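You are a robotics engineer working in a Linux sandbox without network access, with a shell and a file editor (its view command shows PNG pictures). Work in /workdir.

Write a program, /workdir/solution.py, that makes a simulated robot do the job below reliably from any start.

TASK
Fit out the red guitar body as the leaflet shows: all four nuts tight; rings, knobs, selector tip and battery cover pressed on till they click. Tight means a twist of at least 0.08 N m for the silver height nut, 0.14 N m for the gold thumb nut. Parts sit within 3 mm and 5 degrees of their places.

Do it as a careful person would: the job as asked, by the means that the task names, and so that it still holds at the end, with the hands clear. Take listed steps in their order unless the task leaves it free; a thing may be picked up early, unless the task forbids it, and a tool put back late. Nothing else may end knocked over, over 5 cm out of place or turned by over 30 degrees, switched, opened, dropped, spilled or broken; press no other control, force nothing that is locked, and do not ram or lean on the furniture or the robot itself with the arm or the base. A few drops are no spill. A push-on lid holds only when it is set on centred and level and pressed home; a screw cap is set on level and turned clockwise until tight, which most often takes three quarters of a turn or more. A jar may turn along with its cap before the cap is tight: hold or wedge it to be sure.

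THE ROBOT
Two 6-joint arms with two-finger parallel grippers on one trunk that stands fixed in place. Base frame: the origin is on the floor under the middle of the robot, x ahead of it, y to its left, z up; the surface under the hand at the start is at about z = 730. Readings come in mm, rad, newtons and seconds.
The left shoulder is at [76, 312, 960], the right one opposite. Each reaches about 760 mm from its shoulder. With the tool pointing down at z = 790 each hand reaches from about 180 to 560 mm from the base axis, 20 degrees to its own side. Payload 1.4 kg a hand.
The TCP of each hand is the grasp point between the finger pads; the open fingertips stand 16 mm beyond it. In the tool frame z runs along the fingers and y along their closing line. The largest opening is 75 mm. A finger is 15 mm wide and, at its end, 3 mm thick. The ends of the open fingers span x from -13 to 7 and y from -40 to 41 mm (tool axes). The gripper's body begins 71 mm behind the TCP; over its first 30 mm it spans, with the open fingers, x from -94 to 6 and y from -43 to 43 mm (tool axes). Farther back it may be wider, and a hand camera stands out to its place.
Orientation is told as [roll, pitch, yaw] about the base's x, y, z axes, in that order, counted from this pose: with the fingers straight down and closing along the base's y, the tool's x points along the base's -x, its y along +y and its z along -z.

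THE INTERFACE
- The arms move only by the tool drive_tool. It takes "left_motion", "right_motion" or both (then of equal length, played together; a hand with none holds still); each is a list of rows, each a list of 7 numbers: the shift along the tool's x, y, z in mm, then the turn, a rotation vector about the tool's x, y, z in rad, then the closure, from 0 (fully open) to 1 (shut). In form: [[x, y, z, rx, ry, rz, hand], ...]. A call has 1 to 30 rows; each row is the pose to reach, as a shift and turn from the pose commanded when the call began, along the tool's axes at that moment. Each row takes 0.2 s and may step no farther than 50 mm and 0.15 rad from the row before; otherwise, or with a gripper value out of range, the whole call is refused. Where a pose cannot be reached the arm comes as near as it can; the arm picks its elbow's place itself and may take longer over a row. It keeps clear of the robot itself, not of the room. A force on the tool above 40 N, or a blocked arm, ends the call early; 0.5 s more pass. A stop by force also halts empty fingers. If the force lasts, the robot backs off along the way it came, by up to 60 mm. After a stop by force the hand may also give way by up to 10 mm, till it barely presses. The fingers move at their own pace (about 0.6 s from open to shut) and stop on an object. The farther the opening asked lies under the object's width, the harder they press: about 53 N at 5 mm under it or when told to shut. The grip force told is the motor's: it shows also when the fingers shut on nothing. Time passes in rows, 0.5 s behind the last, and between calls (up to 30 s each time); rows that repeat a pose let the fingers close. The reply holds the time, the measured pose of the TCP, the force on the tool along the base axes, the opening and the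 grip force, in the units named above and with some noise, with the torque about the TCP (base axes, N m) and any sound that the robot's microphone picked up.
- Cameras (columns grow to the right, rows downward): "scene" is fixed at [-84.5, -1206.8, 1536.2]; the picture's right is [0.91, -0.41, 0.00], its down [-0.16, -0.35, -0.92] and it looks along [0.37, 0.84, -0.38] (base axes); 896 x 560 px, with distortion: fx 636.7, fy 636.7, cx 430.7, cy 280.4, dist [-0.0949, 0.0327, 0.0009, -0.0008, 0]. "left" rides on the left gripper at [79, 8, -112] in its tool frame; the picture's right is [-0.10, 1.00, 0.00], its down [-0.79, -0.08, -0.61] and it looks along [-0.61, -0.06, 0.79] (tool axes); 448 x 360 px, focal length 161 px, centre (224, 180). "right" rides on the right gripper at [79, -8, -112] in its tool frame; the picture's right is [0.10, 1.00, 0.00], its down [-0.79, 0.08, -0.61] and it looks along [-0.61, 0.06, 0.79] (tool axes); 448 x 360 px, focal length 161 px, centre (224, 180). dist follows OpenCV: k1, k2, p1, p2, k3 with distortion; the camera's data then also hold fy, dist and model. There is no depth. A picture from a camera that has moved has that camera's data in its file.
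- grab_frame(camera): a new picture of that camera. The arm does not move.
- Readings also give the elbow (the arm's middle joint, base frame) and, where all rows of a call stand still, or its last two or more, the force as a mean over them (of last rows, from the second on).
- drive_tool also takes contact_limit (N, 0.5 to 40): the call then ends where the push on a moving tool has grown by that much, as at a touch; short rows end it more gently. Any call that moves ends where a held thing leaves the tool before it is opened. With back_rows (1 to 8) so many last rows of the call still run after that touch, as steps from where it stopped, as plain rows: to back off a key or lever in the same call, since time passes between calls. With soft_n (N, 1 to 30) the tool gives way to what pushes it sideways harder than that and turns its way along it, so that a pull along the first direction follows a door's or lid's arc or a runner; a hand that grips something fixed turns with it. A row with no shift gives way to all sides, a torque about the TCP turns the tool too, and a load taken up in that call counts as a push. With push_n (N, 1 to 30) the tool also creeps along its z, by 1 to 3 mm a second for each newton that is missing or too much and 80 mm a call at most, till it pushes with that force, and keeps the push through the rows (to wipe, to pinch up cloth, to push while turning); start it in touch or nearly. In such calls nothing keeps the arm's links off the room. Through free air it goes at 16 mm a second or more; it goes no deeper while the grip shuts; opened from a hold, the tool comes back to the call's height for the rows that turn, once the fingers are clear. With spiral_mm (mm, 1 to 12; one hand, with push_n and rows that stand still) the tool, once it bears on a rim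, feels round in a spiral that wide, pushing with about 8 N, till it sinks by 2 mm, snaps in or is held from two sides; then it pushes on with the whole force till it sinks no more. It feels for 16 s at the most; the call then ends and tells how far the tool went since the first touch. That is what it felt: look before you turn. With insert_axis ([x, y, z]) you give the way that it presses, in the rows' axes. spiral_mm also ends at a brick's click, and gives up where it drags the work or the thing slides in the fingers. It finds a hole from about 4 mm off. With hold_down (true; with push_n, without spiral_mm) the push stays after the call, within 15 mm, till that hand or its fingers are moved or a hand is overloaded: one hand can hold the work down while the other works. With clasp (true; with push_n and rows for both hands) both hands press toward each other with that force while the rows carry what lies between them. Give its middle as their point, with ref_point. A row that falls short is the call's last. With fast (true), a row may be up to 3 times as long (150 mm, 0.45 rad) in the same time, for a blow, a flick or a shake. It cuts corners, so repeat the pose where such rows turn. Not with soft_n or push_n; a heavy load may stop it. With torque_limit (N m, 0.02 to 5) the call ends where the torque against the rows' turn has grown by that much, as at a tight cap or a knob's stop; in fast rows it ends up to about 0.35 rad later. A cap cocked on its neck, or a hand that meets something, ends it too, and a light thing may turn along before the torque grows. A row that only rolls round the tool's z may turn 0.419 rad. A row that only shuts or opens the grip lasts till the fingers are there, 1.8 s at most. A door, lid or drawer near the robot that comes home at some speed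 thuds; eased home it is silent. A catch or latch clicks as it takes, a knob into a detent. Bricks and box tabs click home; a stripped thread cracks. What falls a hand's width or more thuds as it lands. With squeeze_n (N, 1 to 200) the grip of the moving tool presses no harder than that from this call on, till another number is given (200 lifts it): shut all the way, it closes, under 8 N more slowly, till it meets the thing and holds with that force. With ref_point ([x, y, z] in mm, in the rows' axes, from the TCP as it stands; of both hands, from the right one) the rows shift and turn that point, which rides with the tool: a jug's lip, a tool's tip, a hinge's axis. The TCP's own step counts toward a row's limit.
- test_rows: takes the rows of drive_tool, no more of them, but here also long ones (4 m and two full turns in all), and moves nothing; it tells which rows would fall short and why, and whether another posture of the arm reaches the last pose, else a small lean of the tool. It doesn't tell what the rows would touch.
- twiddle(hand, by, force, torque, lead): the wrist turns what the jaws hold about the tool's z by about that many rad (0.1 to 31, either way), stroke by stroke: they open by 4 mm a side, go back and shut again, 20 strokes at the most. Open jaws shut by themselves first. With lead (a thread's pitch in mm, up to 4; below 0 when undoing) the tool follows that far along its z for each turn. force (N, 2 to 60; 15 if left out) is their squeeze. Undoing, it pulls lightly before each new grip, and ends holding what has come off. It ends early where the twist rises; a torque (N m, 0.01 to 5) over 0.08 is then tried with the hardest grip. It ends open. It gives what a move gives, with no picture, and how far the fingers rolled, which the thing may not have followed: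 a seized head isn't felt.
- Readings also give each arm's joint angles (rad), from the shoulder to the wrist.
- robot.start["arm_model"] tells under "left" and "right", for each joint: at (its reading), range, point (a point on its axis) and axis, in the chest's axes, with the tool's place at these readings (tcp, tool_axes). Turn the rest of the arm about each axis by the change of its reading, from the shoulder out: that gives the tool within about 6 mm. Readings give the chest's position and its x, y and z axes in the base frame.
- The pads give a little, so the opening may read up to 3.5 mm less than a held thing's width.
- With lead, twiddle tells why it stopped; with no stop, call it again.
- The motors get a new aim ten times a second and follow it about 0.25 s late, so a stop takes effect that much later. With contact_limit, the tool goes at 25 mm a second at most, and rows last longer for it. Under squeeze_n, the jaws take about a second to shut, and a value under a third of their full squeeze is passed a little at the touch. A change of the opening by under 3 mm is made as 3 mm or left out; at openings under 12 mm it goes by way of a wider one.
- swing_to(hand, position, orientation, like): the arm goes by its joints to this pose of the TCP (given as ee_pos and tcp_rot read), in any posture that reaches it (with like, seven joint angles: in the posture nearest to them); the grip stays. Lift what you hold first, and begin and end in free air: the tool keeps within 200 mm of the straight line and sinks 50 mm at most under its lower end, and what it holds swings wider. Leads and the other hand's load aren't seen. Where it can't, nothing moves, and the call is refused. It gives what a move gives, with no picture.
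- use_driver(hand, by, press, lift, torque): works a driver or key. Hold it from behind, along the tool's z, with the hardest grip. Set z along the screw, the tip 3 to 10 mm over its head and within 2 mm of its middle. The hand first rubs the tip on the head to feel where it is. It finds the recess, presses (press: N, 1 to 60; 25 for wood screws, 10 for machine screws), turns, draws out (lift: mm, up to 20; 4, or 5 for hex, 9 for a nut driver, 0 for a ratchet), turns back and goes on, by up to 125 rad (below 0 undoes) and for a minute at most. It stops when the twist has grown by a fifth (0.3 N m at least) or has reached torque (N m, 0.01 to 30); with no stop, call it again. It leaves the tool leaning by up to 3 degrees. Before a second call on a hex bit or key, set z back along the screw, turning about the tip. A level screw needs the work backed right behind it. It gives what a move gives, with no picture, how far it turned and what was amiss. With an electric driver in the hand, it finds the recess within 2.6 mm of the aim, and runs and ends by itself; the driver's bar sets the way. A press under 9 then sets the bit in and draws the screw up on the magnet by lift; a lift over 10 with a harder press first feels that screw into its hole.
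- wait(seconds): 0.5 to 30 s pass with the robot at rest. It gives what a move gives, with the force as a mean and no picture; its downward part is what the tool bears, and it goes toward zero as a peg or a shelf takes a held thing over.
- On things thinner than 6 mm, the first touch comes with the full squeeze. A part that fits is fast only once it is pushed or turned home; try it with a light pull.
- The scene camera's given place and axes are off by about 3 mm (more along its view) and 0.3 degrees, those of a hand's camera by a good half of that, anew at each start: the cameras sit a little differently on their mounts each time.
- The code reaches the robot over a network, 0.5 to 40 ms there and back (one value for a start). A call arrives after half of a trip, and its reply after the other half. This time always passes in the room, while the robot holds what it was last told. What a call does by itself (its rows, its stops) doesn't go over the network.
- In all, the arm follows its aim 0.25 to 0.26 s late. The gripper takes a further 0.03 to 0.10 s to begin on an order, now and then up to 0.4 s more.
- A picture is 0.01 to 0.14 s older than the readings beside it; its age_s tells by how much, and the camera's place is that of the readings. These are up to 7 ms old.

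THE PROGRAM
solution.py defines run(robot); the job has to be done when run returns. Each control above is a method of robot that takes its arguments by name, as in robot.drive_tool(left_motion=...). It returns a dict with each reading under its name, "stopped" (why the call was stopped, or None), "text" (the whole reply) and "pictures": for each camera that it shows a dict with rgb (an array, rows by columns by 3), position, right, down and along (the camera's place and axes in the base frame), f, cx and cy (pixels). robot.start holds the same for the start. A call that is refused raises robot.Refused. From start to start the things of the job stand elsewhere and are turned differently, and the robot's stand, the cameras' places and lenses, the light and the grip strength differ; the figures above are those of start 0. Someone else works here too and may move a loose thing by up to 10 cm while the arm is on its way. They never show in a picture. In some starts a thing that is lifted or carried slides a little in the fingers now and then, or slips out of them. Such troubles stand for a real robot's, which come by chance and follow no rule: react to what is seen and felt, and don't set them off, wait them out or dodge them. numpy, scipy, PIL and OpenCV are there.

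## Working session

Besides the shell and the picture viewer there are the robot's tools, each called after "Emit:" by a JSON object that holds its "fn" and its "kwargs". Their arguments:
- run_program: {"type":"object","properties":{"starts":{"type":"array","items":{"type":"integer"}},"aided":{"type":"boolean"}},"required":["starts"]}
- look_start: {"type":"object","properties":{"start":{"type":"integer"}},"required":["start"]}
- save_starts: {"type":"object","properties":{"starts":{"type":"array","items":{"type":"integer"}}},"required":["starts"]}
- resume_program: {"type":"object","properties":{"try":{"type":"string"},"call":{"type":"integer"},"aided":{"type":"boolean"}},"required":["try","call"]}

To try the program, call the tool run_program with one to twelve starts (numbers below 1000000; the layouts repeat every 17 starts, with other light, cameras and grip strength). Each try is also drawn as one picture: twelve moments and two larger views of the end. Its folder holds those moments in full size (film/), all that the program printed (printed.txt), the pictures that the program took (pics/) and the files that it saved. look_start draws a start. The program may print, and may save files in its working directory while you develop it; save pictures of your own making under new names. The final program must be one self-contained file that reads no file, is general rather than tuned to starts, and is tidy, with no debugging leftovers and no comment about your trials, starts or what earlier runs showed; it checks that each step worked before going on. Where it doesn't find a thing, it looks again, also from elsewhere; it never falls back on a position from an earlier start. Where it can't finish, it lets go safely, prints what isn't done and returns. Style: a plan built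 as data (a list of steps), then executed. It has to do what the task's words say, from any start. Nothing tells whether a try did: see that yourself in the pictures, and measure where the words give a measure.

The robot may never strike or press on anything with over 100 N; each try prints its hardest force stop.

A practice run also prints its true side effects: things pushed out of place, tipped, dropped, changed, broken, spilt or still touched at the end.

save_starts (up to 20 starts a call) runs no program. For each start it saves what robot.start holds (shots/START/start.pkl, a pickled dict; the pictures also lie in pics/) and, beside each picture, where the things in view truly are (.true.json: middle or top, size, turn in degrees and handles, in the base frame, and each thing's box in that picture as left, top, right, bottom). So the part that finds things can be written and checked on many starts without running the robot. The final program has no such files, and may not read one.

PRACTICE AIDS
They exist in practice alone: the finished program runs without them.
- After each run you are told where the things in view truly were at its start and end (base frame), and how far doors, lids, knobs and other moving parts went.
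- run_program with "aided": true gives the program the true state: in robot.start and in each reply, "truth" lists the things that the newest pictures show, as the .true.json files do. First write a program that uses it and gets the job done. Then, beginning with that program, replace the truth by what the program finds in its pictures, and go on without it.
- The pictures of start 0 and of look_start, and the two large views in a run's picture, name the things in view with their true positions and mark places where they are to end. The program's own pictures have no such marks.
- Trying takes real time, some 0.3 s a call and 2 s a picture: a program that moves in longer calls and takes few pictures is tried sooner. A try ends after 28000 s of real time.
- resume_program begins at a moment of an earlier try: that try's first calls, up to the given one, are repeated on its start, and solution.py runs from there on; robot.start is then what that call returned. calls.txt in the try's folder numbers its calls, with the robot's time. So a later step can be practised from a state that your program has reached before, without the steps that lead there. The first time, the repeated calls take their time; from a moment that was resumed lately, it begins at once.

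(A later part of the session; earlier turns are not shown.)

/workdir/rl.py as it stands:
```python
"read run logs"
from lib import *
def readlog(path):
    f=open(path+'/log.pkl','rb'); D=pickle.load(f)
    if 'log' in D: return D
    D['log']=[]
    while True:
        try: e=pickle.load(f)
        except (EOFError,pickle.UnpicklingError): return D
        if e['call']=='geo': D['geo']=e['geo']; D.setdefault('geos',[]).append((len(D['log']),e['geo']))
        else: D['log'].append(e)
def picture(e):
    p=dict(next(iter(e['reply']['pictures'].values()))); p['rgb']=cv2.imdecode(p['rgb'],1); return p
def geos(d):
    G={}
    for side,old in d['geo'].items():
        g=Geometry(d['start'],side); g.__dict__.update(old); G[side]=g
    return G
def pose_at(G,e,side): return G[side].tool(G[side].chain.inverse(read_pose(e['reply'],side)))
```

```bash
cd /workdir && sed -n 290,540p dev/70_act.py
```

```text
        """Take a part in a hold in which it can be fitted, setting it down between holds if need be; gives the hand."""
        near = None
        for moves in range(7):
            part, move = self.sight(step, goal, near, MOVE_COST * (1 + moves))
            self.pick(part, move)
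            if move.final:
                return move.hand
            near = self.put(move.hand, move.target)
        raise Trouble(f"no good hold of the {step.kind.name} was found")

    def recover(self):
        """After a trouble, rise clear, and set a part that is still held down on the bench."""
        hand = self.busy
        hand.relax()
        self.loosen(1.5)
        if hand.load and hand.width < 1:
            say("  lost the load")
            self.parts.remove(hand.load)
            hand.load = None
        elif self.trying is not None:
            self.failed.append(self.trying)
        place, self.trying = hand.pose[:3, 3], None
        if hand.load is None and hand.opening == 0:
            hand.grip(hand.width + 2 * LEAST_ROOM, squeeze_n=200)
        with contextlib.suppress(Trouble):
            hand.rise(max(-hand.headroom(hand.pose), 5))
        if hand.load is None:
            self.watch_spot(hand, [*place[:2], BOARD_Z - BODY_Z], 230)
            return
        self.refit_load(hand, self.look(hand))
        targets = self.ground(hand.load).rests(hand.load.kind, hand.geometry.body)
        for target in sorted(targets, key=lambda T: np.linalg.norm(T[:3, 3] - place) - 300 * T[2, 2]):
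            with contextlib.suppress(Trouble):
                if hand.load:
                    self.put(hand, target)

    # Fitting

    def refit_base(self, hand, view, part):
        cov = spread([1.0, 1.0, 0.3], [0.003, 0.003, 0.02]) + hand.geometry.doubt(hand.q, hand.lag, part.place)
        result = fit([view], part.kind.shape, part.pose, cov, (3, 2, 2), screens=self.screens())
        note(tag="fit", score=result.score, pose=result.pose, view=view.pose, kind=part.kind.name)
        say(f"    base {result.score:.2f} {result.pose[:3, 3]}")
        return result.pose if result.score > 0.4 else part.pose

    def insert(self, hand, step, base):
        """Bring the load over its place and dab it on the rim, each time where the hole most likely is, till it sinks in."""
        part = hand.load
        tools = step.goal(base) @ part.kind.alike @ inv(hand.hold)
        cost, lift = pose_costs(hand, self.ground(part), tools, hand.width, step.drop + 1, spare=0.02)
        if not np.isfinite(cost.min()):
            raise Trouble(f"the {part.kind.name} can't be brought to its place in this hold")
        tool, lift = tools[cost.argmin()], lift[cost.argmin()]
        goal, self.trying = tool @ hand.hold, tool
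        say(f"  fitting at tilt {np.degrees(angle(tool[:3, 2], -Z)):.0f} lift {lift:.1f}")

        def aim():
            view = self.look_at_body(hand)
            moved = self.refit_load(hand, view)
            shift = self.refit_base(hand, view, base) @ inv(base.pose) if base else np.eye(4)
            return frame(apply(shift, goal[:3, 3]), levelled(shift, 0)[:3, :3] @ goal[:3, :3]) @ inv(hand.hold), moved

        top, enough, jams = step.entry, min(0.6 * step.entry, 5.0), 0
        hand.travel(raised(tool, top + 24), 3)
        hand.settle(raised(aim()[0], top + 11), 2)
        grid = np.stack(np.meshgrid(*[np.arange(-5, 5.1, 0.25)] * 2), -1)
        far = (grid ** 2).sum(-1) - 0.5 * (grid @ tool[:2, 0]) ** 2
        belief = fresh = np.exp(-far / (2 * 1.1 ** 2)) + 0.08 * np.exp(-far / (2 * 2.5 ** 2))
        for attempt in range(24):
            tool, moved = aim()
            belief = fresh if moved > 2.5 else belief
            feeling = attempt == 0 and step.entry < 6
            offset = 4.5 * unit(tool[:2, 1]) if feeling else grid.reshape(-1, 2)[cv2.GaussianBlur(belief, (0, 0), 3).argmax()]
            landed, now = self.dab(hand, tool, offset, top, 1 if feeling else 4)
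            say(f"  dab {attempt} aim {offset} top {top:.1f} landed {landed} now {now}")
            if now[2] < top - enough and np.linalg.norm(now[:2]) < 7 and not feeling:
                jams += 1
                if self.sink(hand, tool, lift) or jams > 1 and not step.clicks:
                    return
            else:
                belief = belief * (1 - 0.6 * np.exp(-(((grid - landed[:2]) ** 2).sum(-1) / 1.2 ** 2) ** 2))
                top = now[2] if feeling else max(top, min(now[2], top + 2))
            hand.glide(raised(hand.pose, tool[2, 3] + top + 9 - hand.pose[2, 3]), shake=())
            if jams > 3:
                break
        raise Trouble(f"the {part.kind.name} did not go in")

    def dab(self, hand, tool, offset, top, stirs):
        """Come down on one spot and stir; gives where the tool landed and where it got to, from its goal."""
        hand.settle(hand.over(frame(tool[:3, 3] + [*offset, top], tool[:3, :3]), 8), 1.0)
        hand.dip(hand.pose[2, 3] - tool[2, 3] - top + 5)
        landed = now = twist_to(tool, hand.pose)[:3]
        for _ in range(stirs):
            if now[2] < top - 6:
                break
            hand.wiggle()
            before, now = now, twist_to(tool, hand.pose)[:3]
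            if before[2] - now[2] < 0.7:
                break
        return landed, now

    def sink(self, hand, tool, lift):
        """Lower a load that has entered its hole, as far as the fingers can follow; False if it sticks."""
        goal = frame([*hand.pose[:2, 3], tool[2, 3] + lift], tool[:3, :3])
        left = hand.glide(raised(goal, -1.5))[2] - 1.5 if hand.pose[2, 3] > goal[2, 3] + 2 else 0
        for force in (2, 4, 6, 8):
            say(f"  sink left {left:.1f} {reading(hand)}")
            if left < 1.5:
                break
            hand.wiggle(force, 4)
            left = hand.pose[2, 3] - goal[2, 3]
        return left < 4

    def press_home(self, hand, point=None):
        """Press harder and harder till there is a click."""
        clicks = self.clicks
        for force in range(12, 49, 6):
            if hand.press(force, point) > 33 or self.clicks > clicks:
                break

    def place(self, step):
        """Fetch a part, put it in its place, press it on if it is to click, and let go; gives the part."""
        base = next((part for part in self.parts if part.fitted and part.kind is step.on), None)
        hand = self.fetch(step, step.goal(base))
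        part, clicks = hand.load, self.clicks
        try:
            self.insert(hand, step, base)
            if step.clicks and self.clicks == clicks:
                self.press_home(hand)
        except Trouble:
            if not step.clicks or self.clicks == clicks:
                raise
        self.let_go(hand)
        part.pose, part.seat, part.fitted, self.trying = step.goal(base), frame(step.seat), True, None
        part.clicked = self.clicks > clicks
        hand.rise(HOVER)
        return part

    def inspect(self, part, home):
        """Where a part truly sits that should be at home, from one view or, in doubt, from more; None if it is not there."""
        hand, kind, views = self.busy, part.kind, []
        cov = spread([0.8, 0.8, 4], [0.05, 0.05, 0.02])
        for turn in (None, 1.2, -1.2):
            if turn is None or self.face(hand, home[:3, 3], 150, 0.2, turn):
                views.append(self.look_at_body(hand))
                fits = [fit(views, kind.shape, raised(home, high), cov, (3, 2, 2), home, self.screens())
                        for high in (0, 3, 7, 12)]
                best = max(fits, key=lambda result: result.score - 0.015 * apart(result.pose, home, 20))
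                note(tag="fit", score=best.score, pose=best.pose, view=views[-1].pose, kind=kind.name)
                say(f"  inspect {best.score:.2f} n {best.amount:.0f} like {Likeness(kind, views, home[:3, 3]).of(best.pose):.2f} off {twist_to(home, best.pose) * [1, 1, 1, 57, 57, 57]} {truth_only(hand, part)}")
                if best.score > 0.4 and sits(kind, best.pose, home):
                    break
        return best.pose if best.score > 0.4 or Likeness(kind, views, home[:3, 3]).of(best.pose) > 0 else None

    def poke(self, part, side, to_click):
        """Press on a part's top, toward this side, with shut fingers."""
        point = top_of(part, side)
        _, hand, tool = plan_touch(self.hands, self.ground(part), point)
        if hand is None:
            return
        say(f"  poke at {point} {hand.side} tilt {np.degrees(angle(tool[:3, 2], -Z)):.0f}")
        clicks = self.clicks
        self.touch(hand, tool, self.look_at_body)
        if to_click:
            self.press_home(hand, apply(inv(tool), point))
        else:
            hand.wiggle(5, 2)
        say(f"    felt {hand.pose[2, 3] - tool[2, 3]:.1f}")
        part.clicked |= self.clicks > clicks
        hand.rise(HOVER)
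        hand.grip(40)

    def make_sure(self, part, step):
        """See that a part sits in its place and has clicked if it should; if not, help it down, or give it up as loose."""
        home = part.pose
        for side in (0 * X, X, -X, None):
            pose = home if part.clicked or part.turned else self.inspect(part, home)
            if pose is not None and sits(part.kind, pose, home) and (part.clicked or not step.clicks or side is None):
                if step.covers:
                    part.pose = levelled(pose, home[2, 3])
                    self.body_marks[step.covers] = (part.kind.shape, part.pose)
                return
            if pose is None or side is None:
                break
            uphill = unit(-pose[:3, 2] * [1, 1, 0] + 0.05 * side) * (pose[2, 2] < 0.997 or side.any())
            part.pose = pose
            try:
                self.poke(part, 0.6 * part.kind.radius * uphill, step.clicks)
            finally:
                part.pose = home
        self.parts.remove(part)
        raise Trouble(f"the {part.kind.name} did not come to sit in its place")

    def tighten(self, nut, step):
        """Screw a nut down, stroke by stroke, till it resists with more than its twist in two grips running."""
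        plan = plan_stroke(self.hands, self.ground(nut), nut)
        if plan is None:
            raise Trouble(f"no way was found to turn the {nut.kind.name}")
        hand, tool, arc = plan
        centre, width, whole = nut.seat[:3, 3], nut.kind.pinches[0].width, 2 * np.pi * NUT_TURNS
        self.use(hand)
        hand.opening, self.trying = width + 2 * NUT_ROOM, tool
        hand.travel(raised(tool, HOVER), 3)
        say(f"  strokes {hand.side} tilt {np.degrees(angle(tool[:3, 2], -Z)):.0f} turn {np.degrees(arc):.0f}")
        nut.turned, firm_grips = min(nut.turned, whole), 0
        for stroke in range(int(1.3 * whole / arc) + 4):
            if stroke % 3 == 0 or nut.turned > whole - 0.5:
                self.look_at_body(hand)
            high = step.thread * max(0, 1 - (nut.turned + arc / 2) / whole)
            start, nut.pose = raised(tool, high), raised(nut.seat, high)
            miss = hand.come_down(start, 13, 1.8)
            if np.linalg.norm(miss) > 5:
                raise Trouble(f"the fingers did not get round the {nut.kind.name}")
            hand.grip(0, squeeze_n=200)
            say(f"    miss {miss} w {hand.width} {truth_only(hand, nut)}")
            if abs(hand.width - width + 1.3) > 2.6:
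                raise Trouble(f"the {nut.kind.name} was not between the fingers")
            made, firm = self.stroke(hand, nut, start, arc, step.twist + FREE_TWIST, firm_grips)
            firm_grips = firm_grips + 1 if firm else 0
            hand.grip(width + 2 * NUT_ROOM)
            end = about(centre, -made) @ raised(start, 18)
            hand.glide(end, shake=(), step=8)
            if firm_grips >= (2 if nut.turned > 0.98 * whole else 4):
                hand.rise(HOVER - 18)
                self.loosen(1.5)
                nut.pose, self.trying = nut.seat, None
                pose = None if nut.turned > 0.98 * whole else self.inspect(nut, nut.seat)
                if pose is None or pose[2, 3] < centre[2] + 2.5:
                    return
                raise Trouble(f"the {nut.kind.name} stuck before it was down")
            hand.circle(end, centre, made)
        raise Trouble(f"the {nut.kind.name} did not come tight")

    def stroke(self, hand, nut, start, arc, twist, wary):
        """Turn a gripped nut, in small steps near its stop; gives how far, and whether it resisted in the end."""
        centre, width, made, firm = nut.seat[:3, 3], hand.width, 0.0, 0
        while firm < 2 and made < arc - 0.1 and abs(hand.width - width) < 2:
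            free = 2 * np.pi * NUT_TURNS - 0.7 - nut.turned
            piece = min(0.2 if firm or wary else np.clip(free, 0.2, 0.9), arc - made)
            felt = hand.circle(about(centre, -made) @ start, centre, -piece, 2.0)
            made, nut.turned, firm = made + piece, nut.turned + piece, firm + 1 if felt > twist else 0
            say(f"    turned {nut.turned / 2 / np.pi:.2f} twist {felt:.2f} w {hand.width} off {twist_to(about(centre, -made) @ start, hand.pose) * [1, 1, 1, 57, 57, 57]} {last_stroke()}")
        return made, firm > 0


def sits(kind, pose, home):
    miss = twist_to(home, pose)
    return np.linalg.norm(miss[:3]) < 2.8 and np.linalg.norm(miss[3:]) < max(0.07, 2.2 / kind.radius)
```

```bash
cd /workdir && cat dev/60_see.py dev/55_plan.py
```

```text
# ---------------------------------------------------------------- recognising and locating the parts

NET_WIDTHS = (20, 32, 40, 40)
NET_DOWN, NET_UP = (1, 2, 2, 1), (0, 1, 1)  # the residual layers at each level
RANDOM = np.random.default_rng(0)


def recognise(rgb):
    """Label a picture at half its size with a small U-shaped convolutional net.

    The channels are the chance of each kind of part, that of any part, and how far up
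    its own axis (0 to 1) the part's visible surface is.
    """
    stream = io.BytesIO(zlib.decompress(base64.b85decode("".join(NET_WEIGHTS.split()))))

    def layer(x, n, size=1):
        scale, bias = np.frombuffer(stream.read(4 * n), "<f2").reshape(2, n).astype(np.float32)
        weights = np.frombuffer(stream.read(size * size * x.shape[2] * n), np.int8).reshape(size, size, -1, n) * scale
        padded = np.pad(x, [(size // 2,) * 2] * 2 + [(0, 0)])
        return bias + sum(padded[i:i + len(x), j:j + x.shape[1]] @ weights[i, j] for i, j in np.ndindex(size, size))

    def residual(x, times):
        for _ in range(times):
            x = x + np.maximum(layer(x, x.shape[2], 3), 0)
        return x

    x = np.sqrt(np.pad(rgb, [(0, -n % 16) for n in rgb.shape[:2]] + [(0, 0)], "edge") / np.float32(255)) * 4 - 2.4
    levels = []
    for n, times in zip(NET_WIDTHS, NET_DOWN):
        x = np.concatenate([x[i::2, j::2] for i, j in np.ndindex(2, 2)], 2)
        x = residual(np.maximum(layer(x, n, 1 if levels else 3), 0), times)
        levels.append(x)
    for skip, times in zip(levels[-2::-1], NET_UP):
        x = residual(skip + layer(x, skip.shape[2]).repeat(2, 0).repeat(2, 1), times)
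    x = layer(x, len(KINDS) + 2)[:rgb.shape[0] // 2, :rgb.shape[1] // 2]
    odds = np.exp(x[..., :-1] - x[..., :-1].max(2, keepdims=True))
    chance = odds[..., 1:] / odds.sum(2, keepdims=True)
    return np.dstack([chance, chance.sum(2), x[..., -1]])


class Chart:
    """How strongly each kind of part has been seen on each spot of the bench; near and new pictures count most."""

    CELL = 4.0

    def __init__(self, ground, body):
        axes = [np.arange(a, a + n * ground.CELL, self.CELL) for a, n in zip(ground.CORNER, ground.SIZE)]
        self.xy = np.stack(np.meshgrid(*axes), -1)
        self.height = ground.height(self.xy)
        on_table = ((self.xy > TABLE.min(0)) & (self.xy < TABLE.max(0))).all(2)
        self.bench = on_table & (self.height < 1) & (self.xy @ body[0, :2] + body[0, 3] > TRUNK_CORNER[0] + 50)
        self.seen = np.zeros((*self.height.shape, len(KINDS)), np.float32)
        self.weight = np.zeros(self.height.shape, np.float32)

    def add(self, view, screens):
        points = np.dstack([self.xy, self.height + 7])
        distance = np.linalg.norm(points - view.eye, axis=2)
        ok = self.bench & (distance < np.minimum(480, 2.8 * (view.eye[2] - self.height)))
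        ok[ok] = view.shows(points[ok], 4, screens)
        weight = (200 / distance[ok]) ** 4
        self.weight[ok] = np.minimum(self.weight[ok], 0.6) + weight
        i, j = np.clip(view.project(points[ok])[0] / 2, 0, view.size / 2 - 1).astype(int).T
        self.seen[ok] += (weight / self.weight[ok])[:, None] * (view.labels[j, i, :len(KINDS)] - self.seen[ok])

    def forget(self, kind, place, radius):
        near = np.linalg.norm(self.xy - place[:2], axis=2) < radius
        self.seen[near, KINDS.index(kind)], self.weight[near] = 0, np.minimum(self.weight[near], 0.1)

    def expect(self, part):
        """Enter a part that has just been set down."""
        near = np.linalg.norm(self.xy - part.place[:2], axis=2) < np.sqrt(part.kind.area / np.pi)
        self.seen[near], self.weight[near] = np.eye(len(KINDS))[KINDS.index(part.kind)], 0.6

    def spots(self, kind, taken, n):
        """The n likeliest places of this kind, away from those that are taken, and one more if it stands out."""
        sigma = 0.5 * kind.radius + 3
        mass = cv2.GaussianBlur(self.seen[..., KINDS.index(kind)], (0, 0), sigma / self.CELL)
        mass *= 2 * np.pi * (sigma ** 2 + 0.25 * kind.radius ** 2) / kind.area
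        found = []
        for i in range(len(taken) + n + (n > 0)):
            peak = np.unravel_index(mass.argmax(), mass.shape)
            spot = taken[i][:2] if i < len(taken) else self.xy[peak]
            if i >= len(taken) and mass[peak] > (0.1 if len(found) < n else 0.4):
                found.append(np.r_[spot, self.height[peak]])
            mass[np.linalg.norm(self.xy - spot, axis=2) < kind.radius + 14] = 0
        return found


class Likeness:
    """How well a part at given poses matches some pictures: their labels (up to 1) and their edges (as much again)."""

    def __init__(self, kind, views, place):
        self.kind, self.looks = kind, []
        z = kind.skin[:, 2]
        self.level = np.abs(z) / kind.top if kind.two_sided else (z - kind.bottom) / (kind.top - kind.bottom)
        for view in views:
            labels = view.labels
            own, other = labels[..., KINDS.index(kind)], labels[..., -2] - labels[..., KINDS.index(kind)]
            uv = np.stack(np.meshgrid(*[np.arange(0.5, n, 2) for n in view.size]), -1)
            middle, depth = view.project(place)
            near = np.linalg.norm(uv - middle, axis=2) < (1.5 * kind.radius + 30) * view.f / depth
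            rays, clear = view.rays(uv[near]), np.zeros(own.shape, np.float32)
            beyond = view.eye + rays * ((place[2] + 1 - view.eye[2]) / np.minimum(rays[:, 2], -0.05))[:, None]
            clear[near] = view.shows(beyond, 0, FIXTURES[:1], kind.shape)
            gain = 2 * own + other - 1
            labels = np.dstack([np.where(clear > 0, gain, 0.6 * np.maximum(gain, 0)), own, labels[..., -1], clear])
            self.looks.append((view, labels, np.linalg.norm(view.eye - place) ** -2))

    def __call__(self, R, p, blur=None):
        total = sum(weight * (self.filling(view, labels, R, p) + (self.edges(view, labels, R, p, blur) if blur else 0))
                    for view, labels, weight in self.looks)
        return total / sum(weight for _, _, weight in self.looks)

    def of(self, pose):
        return self(pose[None, :3, :3], pose[None, :3, 3], 0.5)[0]

    def filling(self, view, labels, R, p):
        kind = self.kind
        points = kind.skin @ R.transpose(0, 2, 1) + p[:, None]
        area = np.maximum((unit(view.eye - p)[:, None] @ R)[:, 0] @ kind.facing.T, 0) / kind.area
        uv = view.project(points)[0]
        gain, own, level, _ = sample(labels, uv / 2 - 0.25).transpose(2, 0, 1)
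        area *= in_sight(view, points, uv)
        return (area * (gain - 1.2 * own * np.abs(level - self.level))).sum(1)

    def edges(self, view, labels, R, p, blur):
        eye = ((view.eye - p)[:, None] @ R)[:, 0]
        e = self.kind.shape.edges
        seen = self.kind.edge_sights[(unit(eye) @ SIGHTS.T).argmax(1)]
        sight = unit(eye[:, None] - e[:, :3])
        f1, f2 = (sight * e[:, 6:9]).sum(-1), (sight * e[:, 9:12]).sum(-1)
        seen = seen & np.where(e[:, 12] > 0, f1 * f2 < 0, np.maximum(f1, f2) > 0.12)
        i, j = np.nonzero(seen)
        points = (R[i] @ e[j, :3, None])[..., 0] + p[i]
        uv = view.project(points)[0]
        along = view.project(points + 0.1 * (R[i] @ e[j, 3:6, None])[..., 0])[0] - uv
        weight = e[j, 13] * np.linalg.norm(along, axis=1) * in_sight(view, points, uv)
        weight *= sample_list(labels, uv / 2 - 0.25)[:, 3]
        xx, xy, yy = sample_list(view.slopes(blur), uv).T
        dx, dy = unit(along).T
        step = np.maximum(xx * dy * dy - 2 * xy * dx * dy + yy * dx * dx - 0.5 * (xx * dx * dx + 2 * xy * dx * dy + yy * dy * dy), 0)
        found = np.sqrt(step)
        usual = self.kind.edge_length * view.f / np.linalg.norm(view.eye - p, axis=1) * 0.1
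        return 2 * np.bincount(i, weight * (found - 0.3), len(R)) / usual


def sample_list(image, uv):
    padded = np.pad(uv, [(0, -len(uv) % 256), (0, 0)])
    return sample(image, padded.reshape(-1, 256, 2)).reshape(len(padded), -1)[:len(uv)] if len(uv) else np.zeros((0, image.shape[2]))


def in_sight(view, points, uv):
    """Which of these points lie in the picture and not behind the board's edge."""
    share = np.clip((BOARD_Z - BODY_Z - points[..., 2:]) / (view.eye[2] - points[..., 2:]), 0, 1)
    crossing = points[..., :2] + share * (view.eye[:2] - points[..., :2])
    behind = (share[..., 0] > 0.005) & ((crossing > BOARD.min(0)) & (crossing < BOARD.max(0))).all(-1)
    return ((uv > 0) & (uv < view.size)).all(-1) & ~behind


def evolve(value, R, p, shift, turn, blurs, size=60, along=False):
    """A random search for the pose of the highest value, from these poses, in ever smaller steps.

    shift and turn are the first steps' sizes along each axis, or their directions if along is set.
    """
    for i, blur in enumerate(blurs):
        best = np.argsort(-value(R, p, blur))[np.arange(size) % 5]
        step = RANDOM.normal(size=(size, 6)) * 0.72 ** i * (np.arange(size) >= 5)[:, None]
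        step = step[:, [0, 0, 0, 3, 3, 3]] if along else step
        R, p = Rotation.from_rotvec(step[:, 3:] * turn).as_matrix() @ R[best], p[best] + step[:, :3] * shift
    values = value(R, p, blurs[-1])
    return frame(p[values.argmax()], R[values.argmax()])


def locate(kind, views, ground, spot, leaning=True):
    """How well the pictures show a part near a spot, and its pose there: flat, or leaning on something."""
    likeness = Likeness(kind, views, spot)
    feet = np.vstack([kind.corners, kind.skin[::3]])

    def gaps(R, p):
        points = feet @ R.transpose(0, 2, 1) + p[:, None]
        return points[..., 2] - ground.floor(points[..., :2])

    def standing(R, p, blur):
        p[:, 2] -= gaps(R, p).min(1)
        return likeness(R, p, blur)

    def free(R, p, blur):
        gap = gaps(R, p)
        return likeness(R, p, blur) - 0.04 * np.maximum(gap.min(1), 0) + 0.4 * np.minimum(gap + 0.5, 0).mean(1)

    def rated(pose, unlikely=0.0):
        R, p = pose[None, :3, :3], pose[None, :3, 3]
        gap = gaps(R, p)[0]
        borne = apply(pose, feet[gap < max(gap.min(), 0) + 1.5])[:, :2].astype(np.float32)
        tipping = -cv2.pointPolygonTest(cv2.convexHull(borne), pose[:2, 3].tolist(), True)
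        return free(R, p, 0.5)[0] - np.clip(0.03 * (tipping - 1), 0, 0.15) - unlikely, pose

    found = []
    for up in kind.lies:
        for quarter in range(1 if kind.round and abs(up[2]) == 1 else 4 if kind.round else 2):
            R = np.array([rot(yaw * Z) @ turn_onto(up, Z) for yaw in (quarter + np.arange(200) / 200) * np.pi / 2])
            p = spot + RANDOM.normal(size=(len(R), 3)) * (5 + 0.1 * kind.radius)
            found.append(rated(evolve(standing, R, p, 3.0, 0.25 * Z, (None, None, None, 1.2, 1.2, 0.5, 0.5, 0.5))))
    flat = sorted(found, key=lambda entry: -entry[0])
    for (_, pose), toward in itertools.product(flat[:2 * leaning], (X, Y, -X, -Y)):
        slant = RANDOM.uniform(0.3, 1.0, (300, 1)) ** (1 + kind.radius / 25)
        R = Rotation.from_rotvec(slant * (toward + RANDOM.normal(size=(300, 3)) * 0.3)).as_matrix() @ pose[:3, :3]
        pose = evolve(free, R, pose[:3, 3] + RANDOM.normal(size=(300, 3)) * 3, 2.0, 3.5 / kind.radius, (None, None, 1.2, 1.2, 1.2))
        pose = fit(views, kind.shape, pose, spread([2, 2, 1.2], 0.15), (3, 2, 2)).pose
        if min(angle(pose[:3, :3] @ up, Z) for up in kind.lies) * kind.radius > 2.5:
            found.append(rated(pose, 0.06))
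    return max(found, key=lambda entry: entry[0])


# ---------------------------------------------------------------- planning grasps

PEGS = [(-180, 10), (-145, -120), (2, -97), (88, -114)]
STANDS = [(247, -45, 16, 0), (322, -50, 8, 0)]  # x, y, radius, top
STOPS = [(330, 0), (350, 120), (350, -120), (400, 230), (400, -230), (430, 340), (430, -340)]  # in the base frame
NEAREST = 295.0  # nothing is set down nearer to the robot than this
MOVE_COST = 5.0
LEAST_ROOM = 4.5  # how far each finger has to stand off a part before it closes
GRAZE = 1.5  # how far a grasp may eat into the margins if there is no better one
NUT_ROOM = 6.0  # how far each finger stands off a nut between strokes


class Ground:
    """The height of whatever the hand must keep off, as a map, and the tool poses that have failed."""

    CELL, CORNER, SIZE = 1.5, np.array([-690.0, -480.0]), (920, 560)

    def __init__(self, parts, failed=()):
        self.failed = failed
        self.map = np.full(self.SIZE[::-1], TABLE_Z - BODY_Z, np.float32)
        self.add(BOARD, BOARD_Z - BODY_Z)
        self.add(OUTLINE, 0)
        for body in (body for hollow in HOLLOWS for body in hollow.solids):
            self.add(body.corners[:, :2], body.corners[:, 2].min(), np.minimum)
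        for x, y, r, top in [(x, y, 8, -12) for x, y in PEGS] + STANDS:
            self.add(circle(r, x, y), top)
        for y in range(LEAFLET_Y - 10, 300, 5):
            self.add(rectangle(2 * LEAFLET_X, 200, 0, y + 100), (y - LEAFLET_Y) * LEAFLET_SLOPE)
        for shape, T in [(POSTS, np.eye(4))] + [(part.kind.shape, part.pose) for part in parts]:
            for body in shape.solids:
                points = apply(T, body.corners)
                self.add(points[:, :2], points[:, 2].max())
        self.eroded = cv2.erode(self.map, np.ones((3, 3), np.uint8))
        self.maps = np.array([cv2.dilate(self.map, cv2.getStructuringElement(cv2.MORPH_ELLIPSE, (n, n))) + margin
                              for n, margin in ((5, 1.5), (3, 0.8), (13, 4.0), (7, 0.8))])

    def cells(self, xy):
        return np.clip(((xy - self.CORNER) / self.CELL).round(), 0, np.subtract(self.SIZE, 1)).astype(np.int32)

    def add(self, points, top, merge=np.maximum):
        cells = cv2.convexHull(self.cells(points))[:, 0]
        (i, j), (k, m) = cells.min(0), cells.max(0) + 1
        window = self.map[j:m, i:k]
        inside = cv2.fillPoly(np.zeros(window.shape, np.uint8), [cells - [i, j]], 1) > 0
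        window[inside] = merge(window[inside], top)

    def height(self, xy):
        cells = self.cells(xy)
        return self.map[cells[..., 1], cells[..., 0]]

    def floor(self, xy):
        """The height that surely bears a thing at these places."""
        cells = self.cells(xy)
        return self.eroded[cells[..., 1], cells[..., 0]]

    def clearance(self, geometry, poses, width):
        """How far each pose of a hand that is open so wide stays above everything: with scant and with ample margins."""
        points = hand_at(width, geometry.mount[1, 3]) @ poses[:, :3, :3].transpose(0, 2, 1) + poses[:, None, :3, 3]
        i, j = self.cells(points[..., :2]).transpose(2, 0, 1)
        return np.array([(points[..., 2] - self.maps[HAND_TIP + ample, j, i]).min(1) for ample in (0, 2)])

    def opening(self, geometry, tool, width):
        """The widest useful opening round a part for which there is room."""
        widths = np.minimum(width + 2 * np.linspace(LEAST_ROOM, 9, 4), FULL_OPENING)
        above = np.minimum(self.clearance(geometry, np.array([tool] * len(widths)), widths)[0], 0)
        return widths[np.minimum.accumulate(above) >= above[0] - 0.3].max()

    def rests(self, kind, body):
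        """Poses in which a part could be set down on the board, clear of other things and near the robot."""
        room = cv2.distanceTransform((self.map == BOARD_Z - BODY_Z).astype(np.uint8), cv2.DIST_L2, 3) * self.CELL
        xy = np.stack(np.meshgrid(*[np.arange(0, n, 4) for n in self.SIZE]), -1).reshape(-1, 2) * self.CELL + self.CORNER
        ahead = apply(body, at_height(xy, 0))[:, :2]
        worth = np.where(ahead[:, 0] > NEAREST, 4 * np.minimum(room[::4, ::4].ravel(), kind.radius + 30), -np.inf)
        for i in {(worth - np.linalg.norm(ahead - anchor, axis=1)).argmax() for anchor in STOPS}:
            for up in kind.rests:
                for yaw in np.arange(1 if kind.round and up[2] else 8) * np.pi / (8 if up[2] else 4):
                    pose = resting(kind, rot(yaw * Z) @ turn_onto(up, Z), np.r_[xy[i], BOARD_Z - BODY_Z])
                    cells = self.cells(apply(pose, kind.shape.edges[:, :3])[:, :2])
                    if room[cells[:, 1], cells[:, 0]].min() > 6:
                        yield pose


def pose_costs(hand, ground, poses, width, drop=0.0, graze=GRAZE, spare=0.06, room=LEAST_ROOM, cant_limit=0.6):
    """What speaks against each tool pose (inf if it can't be taken), and how much higher it has to stay."""
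    shape, T = poses.shape[:-2], poses.reshape(-1, 4, 4)
    width = np.broadcast_to(width, shape).ravel()
    cost, lift = np.full(len(T), np.inf), np.zeros(len(T))
    cant, tilt = np.abs(T[:, 2, 1]), np.arccos(np.clip(-T[:, 2, 2], -1, 1))
    i = np.flatnonzero((cant < cant_limit) & (tilt < 1.25))
    slack = np.min([hand.chain.room(hand.geometry.rough_joints(frame(z * Z) @ T[i])) for z in (0, 30)], 0)
    i, slack = i[slack > spare], slack[slack > spare]
    openings = (width[i], np.minimum(width[i] + 2 * room, FULL_OPENING))
    scant, ample = np.min([ground.clearance(hand.geometry, T[i], w) for w in openings], 0)
    lift[i] = np.clip(-scant, 0, drop)
    short = np.maximum(-scant - drop, 0)
    total = 0.06 / np.minimum(slack, 0.3) + 1.5 * tilt[i] ** 2 + 6 * cant[i] ** 2 + 0.3 * lift[i] + 1.5 * short
    total += 0.3 / (1 + np.maximum(scant, 0)) + 0.4 * np.clip(-ample - lift[i], 0, 4)
    for F in ground.failed:
        turned = (1 - np.abs(T[i, :3, 1] @ F[:3, 1])) / 0.1 + (1 - T[i, :3, 2] @ F[:3, 2]) / 0.03
        total += 2.5 * np.exp(-((T[i, :3, 3] - F[:3, 3]) ** 2).sum(1) / 20 ** 2 - turned)
    cost[i] = np.where(short <= graze, total, np.inf)
    return cost.reshape(shape), lift.reshape(shape)


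def squared(kind, pose):
    """The same pose, but a round part is spun so that its y lies level."""
    if not kind.round or abs(pose[2, 2]) > 0.9999:
        return pose
    y = unit(cross(Z, pose[:3, 2]))
    return frame(pose[:3, 3], np.c_[cross(y, pose[:3, 2]), y, pose[:3, 2]])


def grasp_costs(hands, ground, kind, pose, **limits):
    """The cost of each hand's each grasp of a part at this pose, and the tool's pose for it."""
    g = kind.grasps
    T = (squared(kind, pose) @ kind.alike)[:, None] @ g.poses
    cost = np.array([pose_costs(hand, ground, T, g.width, **limits)[0] for hand in hands])
    return cost.min(1), T[cost.argmin(1), np.arange(len(g.cost))]


@dataclass
class Move:
    """One pick and place: the hand, the tool's pose at the part, the width of the hold, and where the part goes."""
    hand: "Hand"
    tool: np.ndarray
    width: float
    target: np.ndarray
    final: bool


def plan_move(hands, ground, part, step, goal, taker=None, move_cost=MOVE_COST):
    """The first move of the cheapest way to bring a part to its goal, with stops on the board if need be."""
    kind, g = part.kind, part.kind.grasps
    take, tools = grasp_costs(hands, ground, kind, part.pose)
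    take = take + g.cost + [[0 if taker in (None, hand) else 2] for hand in hands]
    leaning = np.arccos(np.clip(np.abs(g.poses[:, 2, 2]) if kind.two_sided else -g.poses[:, 2, 2], -1, 1))
    there = grasp_costs(hands, ground, kind, goal, drop=step.drop, graze=0.2)[0]
    onward = np.where(g.final, 1.5 * there + g.cost + (18 if step.clicks else 9) * leaning ** 2, np.inf)
    ways = [(take + onward + (0 if part.upright else np.inf), None)]
    stops = []
    if np.isfinite(take.min()) and ways[0][0].min() > move_cost + 3:
        for pose in ground.rests(kind, hands[0].geometry.body):
            cost = grasp_costs(hands, ground, kind, pose)[0]
            aslant = np.min([cost[:, like] + 0.4 * abs(slant) for slant, like in kind.toppled.items()], 0)
            stops.append((pose, cost + g.cost, aslant if pose[2, 2] > 0.9 else cost + 3))
        between = np.full_like(onward, np.inf)
        for _ in range(4 if stops else 0):
            totals = np.array([put + (again + (np.minimum(onward, between) if pose[2, 2] > 0.9 else between)).min()
                               for pose, again, put in stops]) + move_cost
            between = totals.min(0)
            ways.append((take + between, totals.argmin(0)))
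    cost, which = min(ways, key=lambda way: way[0].min())
    say(f"    plan {cost.min():.1f} take {take.min():.1f} onward {onward.min():.1f} stops {len(stops)}")
    if not np.isfinite(cost.min()):
        return None
    h, j = np.unravel_index(cost.argmin(), cost.shape)
    return Move(hands[h], tools[h, j], g.width[j], goal if which is None else stops[which[h, j]][0], which is None)


def plan_stroke(hands, ground, nut):
    """The hand, the tool's first pose and the angle of the best stroke that turns a nut clockwise."""
    g, best = nut.kind.grasps, (np.inf, None)
    tools = (nut.seat @ nut.kind.alike[:ROUND])[::-1, None] @ g.poses
    for hand in hands:
        worst = cost = pose_costs(hand, ground, tools, g.width, graze=0.2, spare=0.08, room=NUT_ROOM)[0]
        for steps in range(1, ROUND // 2 + 1):
            worst = np.maximum(worst, np.roll(cost, -steps, 0))
            total = worst + 1.5 * g.cost + 12 / steps
            if total.min() < best[0]:
                best = (total.min(), (hand, tools[np.unravel_index(total.argmin(), total.shape)], 2 * np.pi * steps / ROUND))
    return best[1]


def top_of(part, side=np.zeros(3)):
    """A point on a part's top face, as near to its middle (shifted to this side) as may be."""
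    points, normals = apply(part.pose, part.kind.skin), unit(part.kind.facing) @ part.pose[2, :3]
    points = points[normals > normals.max() - 0.1]
    points = points[part.kind.shape.gap(apply(inv(part.pose), points + 6 * Z)) > 3]
    far = np.linalg.norm((points - part.place - side)[:, :2], axis=1)
    first = points[(far - 0.5 * points[:, 2]).argmin()]
    return points[np.linalg.norm(points - first, axis=1) < 6].mean(0)


def plan_touch(hands, ground, point, shift=np.zeros(3)):
    """The cost, the hand and the tool's pose with which shut fingers best touch a point and follow it by a shift."""
    best, tips = (np.inf, None, None), np.array([[-7.5, 0, 16], [0, 0, 16], [7, 0, 16]])
    for hand in hands:
        axis, tools = unit(cross(point - hand.shoulder, Z)), []
        for lean, aside, yaw in itertools.product(np.arange(0, 1.1, 0.17), (-0.5, 0, 0.5), np.arange(16) * np.pi / 8):
            R = rot(lean * rot(aside * Z) @ axis) @ rot(yaw * Z) @ DOWN
            tools.append(frame(point - R @ tips[(tips @ R[2] + [0.5, 0, 0.5]).argmin()], R))
        cost = np.max([pose_costs(hand, ground, frame(shift * share + Z) @ np.array(tools), 0.0, room=0, cant_limit=0.9)[0]
                       for share in ((0, 0.25, 0.5, 0.75, 1) if shift.any() else (0,))], 0)
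        best = min(best, (cost.min(), hand, tools[cost.argmin()]), key=lambda entry: entry[0])
    return best


def plan_slide(hands, ground, part):
    """The shift by which a part that can't be taken where it lies is best slid over the bench, or None."""
    best, point, skin = (np.inf, None), top_of(part), apply(part.pose, part.kind.skin)
    for length, heading in itertools.product((6, 11, 20, 40, 70, 150), np.arange(12) * np.pi / 6):
        shift = length * rot(heading * Z) @ X
        swept, end = skin + np.linspace(0, 1, 12)[1:, None, None] * shift, part.place + shift
        brink = min((end[:2] - TABLE.min(0)).min(), (TABLE.max(0) - end[:2]).min())
        if brink > 12 and (ground.floor(swept[..., :2]) < swept[..., 2] + 2).all():
            take = (grasp_costs(hands, ground, part.kind, frame(shift) @ part.pose)[0] + part.kind.grasps.cost).min()
            cost = min(take, 10 + min(np.linalg.norm(end - hand.shoulder) for hand in hands) / 15) + length / 60
            cost += 40 / brink
            if cost < best[0]:
                cost += plan_touch(hands, ground, point, shift)[0]
                best = min(best, (cost, shift), key=lambda entry: entry[0])
    return best[1]
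```

```bash
cd /workdir && cat tmp/x8.py; cat tmp/replay.py; cat tmp/dyn2.py | head -80
```

```text
from rl import *
from replay import replay
R=[]
def hook(g):
    H=g['Hand']; old=H.glide
    def glide(self,goal,force=None,shake=g['MILD'],step=5.0):
        q0=self.q; lead=self.lead; m=old(self,goal,force,shake,step)
        R.append((len(shake),self.q-self.joints(goal),self.joints(goal)-q0,self.trim.copy(),self.chain.friction(self.q),m,self.load is not None,g['FAKE'].i)); return m
    H.glide=glide
out={}
for run in sys.argv[1:]:
    R.clear(); replay(run,10000 and len([e for e in readlog('runs/'+run)['log'] if e['call']!='note']),hook); out[run]=list(R)
    for n in(12,8,0):
        S=[r for r in R if r[0]==n]; e=np.array([r[1] for r in S])*1e3; m=np.array([r[5] for r in S])
        print(run,n,len(S),'mean',e.mean(0).round(1),'sd',e.std(0).round(1),'xyz',m.mean(0)[:3].round(1),m.std(0)[:3].round(1),'trim sd',(np.array([r[3] for r in S]).std(0)*1e3).round(1))
pickle.dump(out,open('tmp/x8.pkl','wb'))
"replay(run, stop_call, hook): run that try's own solution.py on its logged replies"
import pickle,cv2,numpy as np,os,sys
class Stop(BaseException): pass
class Fake:
    class Refused(Exception): pass
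    def __init__(s,d,stop): s.start=d['start']; s.calls=[e for e in d['log'] if e['call']!='note']; s.i=0; s.stop=stop; s.warn=0
    def __getattr__(s,name):
        def call(**kw):
            if s.i>=s.stop: raise Stop
            e=s.calls[s.i]; s.i+=1
            assert e['call']==name,(e['n'],e['call'],name)
            for k,v in kw.items():
                if k.endswith('motion') and (np.shape(v)!=np.shape(e['args'][k]) or np.abs(np.subtract(v,e['args'][k])).max()>0.2) and s.warn<3: s.warn+=1; print('differs',e['n'])
            r=dict(e['reply'])
            if r.get('pictures'): r['pictures']={c:{**p,'rgb':cv2.imdecode(p['rgb'],1)} for c,p in r['pictures'].items()}
            return r
        return call
def replay(run,stop,hook=None,source=None):
    from rl import readlog; d=readlog(f'/workdir/runs/{run}'); g={'__name__':'sol'}; import types; m=types.ModuleType('sol'); sys.modules['sol']=m; g=m.__dict__
    exec(compile(source or open(f'/workdir/runs/{run}/solution.py').read(),'sol','exec'),g)
    g['say']=lambda t:None; g['note']=lambda **k:None; g['record']=lambda e:g['LOG'].append(e); g['dump']=lambda *a:None
    os.makedirs('/tmp/rp',exist_ok=True); os.chdir('/tmp/rp'); fake=Fake(d,stop); g['FAKE']=fake
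    if hook: hook(g)
    try: g['run'](fake)
    except Stop: pass
    os.chdir('/workdir'); return g
from dyn import *
P=pickle.load(open('tmp/dyn.pkl','rb')); D=pickle.load(open('tmp/w8.pkl','rb')); d=readlog('runs/023_start64'); C={s:Chain(d['start'],s) for s in('left','right')}
rng=np.random.default_rng(0); S=[c for c in D if 11<=len(c['path'])<=13 and c['q1'][2]>.5]; S=[S[i] for i in rng.choice(len(S),500)]
q1=np.array([c['q1'] for c in S]); g=np.array([c['g'] for c in S]); M=np.array([inertia(C[c['s']],c['q1']) for c in S]); J6=np.array([C[c['s']].jacobian(c['q1']) for c in S]); J=J6[:,:3]
band=(np.array([P['a%d'%j] for j in range(1,7)])+np.array([0,P['b2'],P['b3'],P['b4'],P['b5'],0])*abs(g))/K; print(band.mean(0)*1e3)
tw=np.c_[rng.normal(size=(500,2))*1.5,rng.choice([0,10,12.],500)+rng.normal(size=500)*2,rng.normal(size=(500,3))*.008]; q0=q1+np.linalg.solve(J6,tw[...,None])[...,0]
g_sim=g*(1+.25*rng.normal(size=g.shape)); trim=-np.array([0,P['e2'],P['e3'],P['e4'],P['e4'],0])*g/K
import dyn
def test(name,amps,B,sign=[1,1,-1,1,1,1],ff=1):
    n=2; line=np.array([q0+(q1-q0)*t for t in(.5,1)]); rows=list(line+ff*B*np.clip((q1-q0)/.002,-1,1))+[q1+a*B*sign for a in amps]+[q1]
    paths=np.array([q0]+rows).transpose(1,0,2)+trim[:,None]
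    Q=dict(P); Q['e2'],Q['e3'],Q['e4']=P['e2']*1,P['e3'],P['e4']
    out,tr=simulate(Q,paths,np.full(500,len(rows)),q0,M,g_sim,trace=True); 
    sagerr=np.array([0,P['e2'],P['e3'],P['e4'],P['e4'],0])*(g_sim-g)/K
    e=np.einsum('nij,nj->ni',J,out-q1-sagerr); ex=np.einsum('nij,tnj->tni',J,tr[45:]-q1)
    print('%-26s rows %2d mean %s sd %s | low %.1f side %.1f'%(name,len(rows),e.mean(0),e.std(0),np.percentile(ex[...,2].min(0),10),np.percentile(np.linalg.norm(ex[...,:2],axis=2).max(0),90)))
alt=lambda a,b,n,k:np.repeat(np.linspace(a,b,n)*(-1.)**np.arange(n),k)
test('now',np.repeat([1.1,-1,.9,-.8],2),FRICTION+0*band); test('now1.3',1.3*np.repeat([1.1,-1,.9,-.8],2),FRICTION+0*band); test('none',[],band)
for a,b,n,k in[(1.1,.8,4,2),(1.4,.9,4,2),(1.4,.8,6,2),(1.3,.7,8,2),(2,1,8,1),(2.5,1.2,8,1),(2.5,1,10,1),(3,1,10,1),(2.2,1,12,1),(2.6,1,14,1),(2,1.2,10,1)]:
    for sg in([1,1,-1,1,1,1],[1,1,-1,-1,1,1],[1,1,1,1,1,1])[:1+2*(n==10 and a==2.5)]: test('%s %s'%((a,b,n,k),sg[2:4]),alt(a,b,n,k),band,sg)
```

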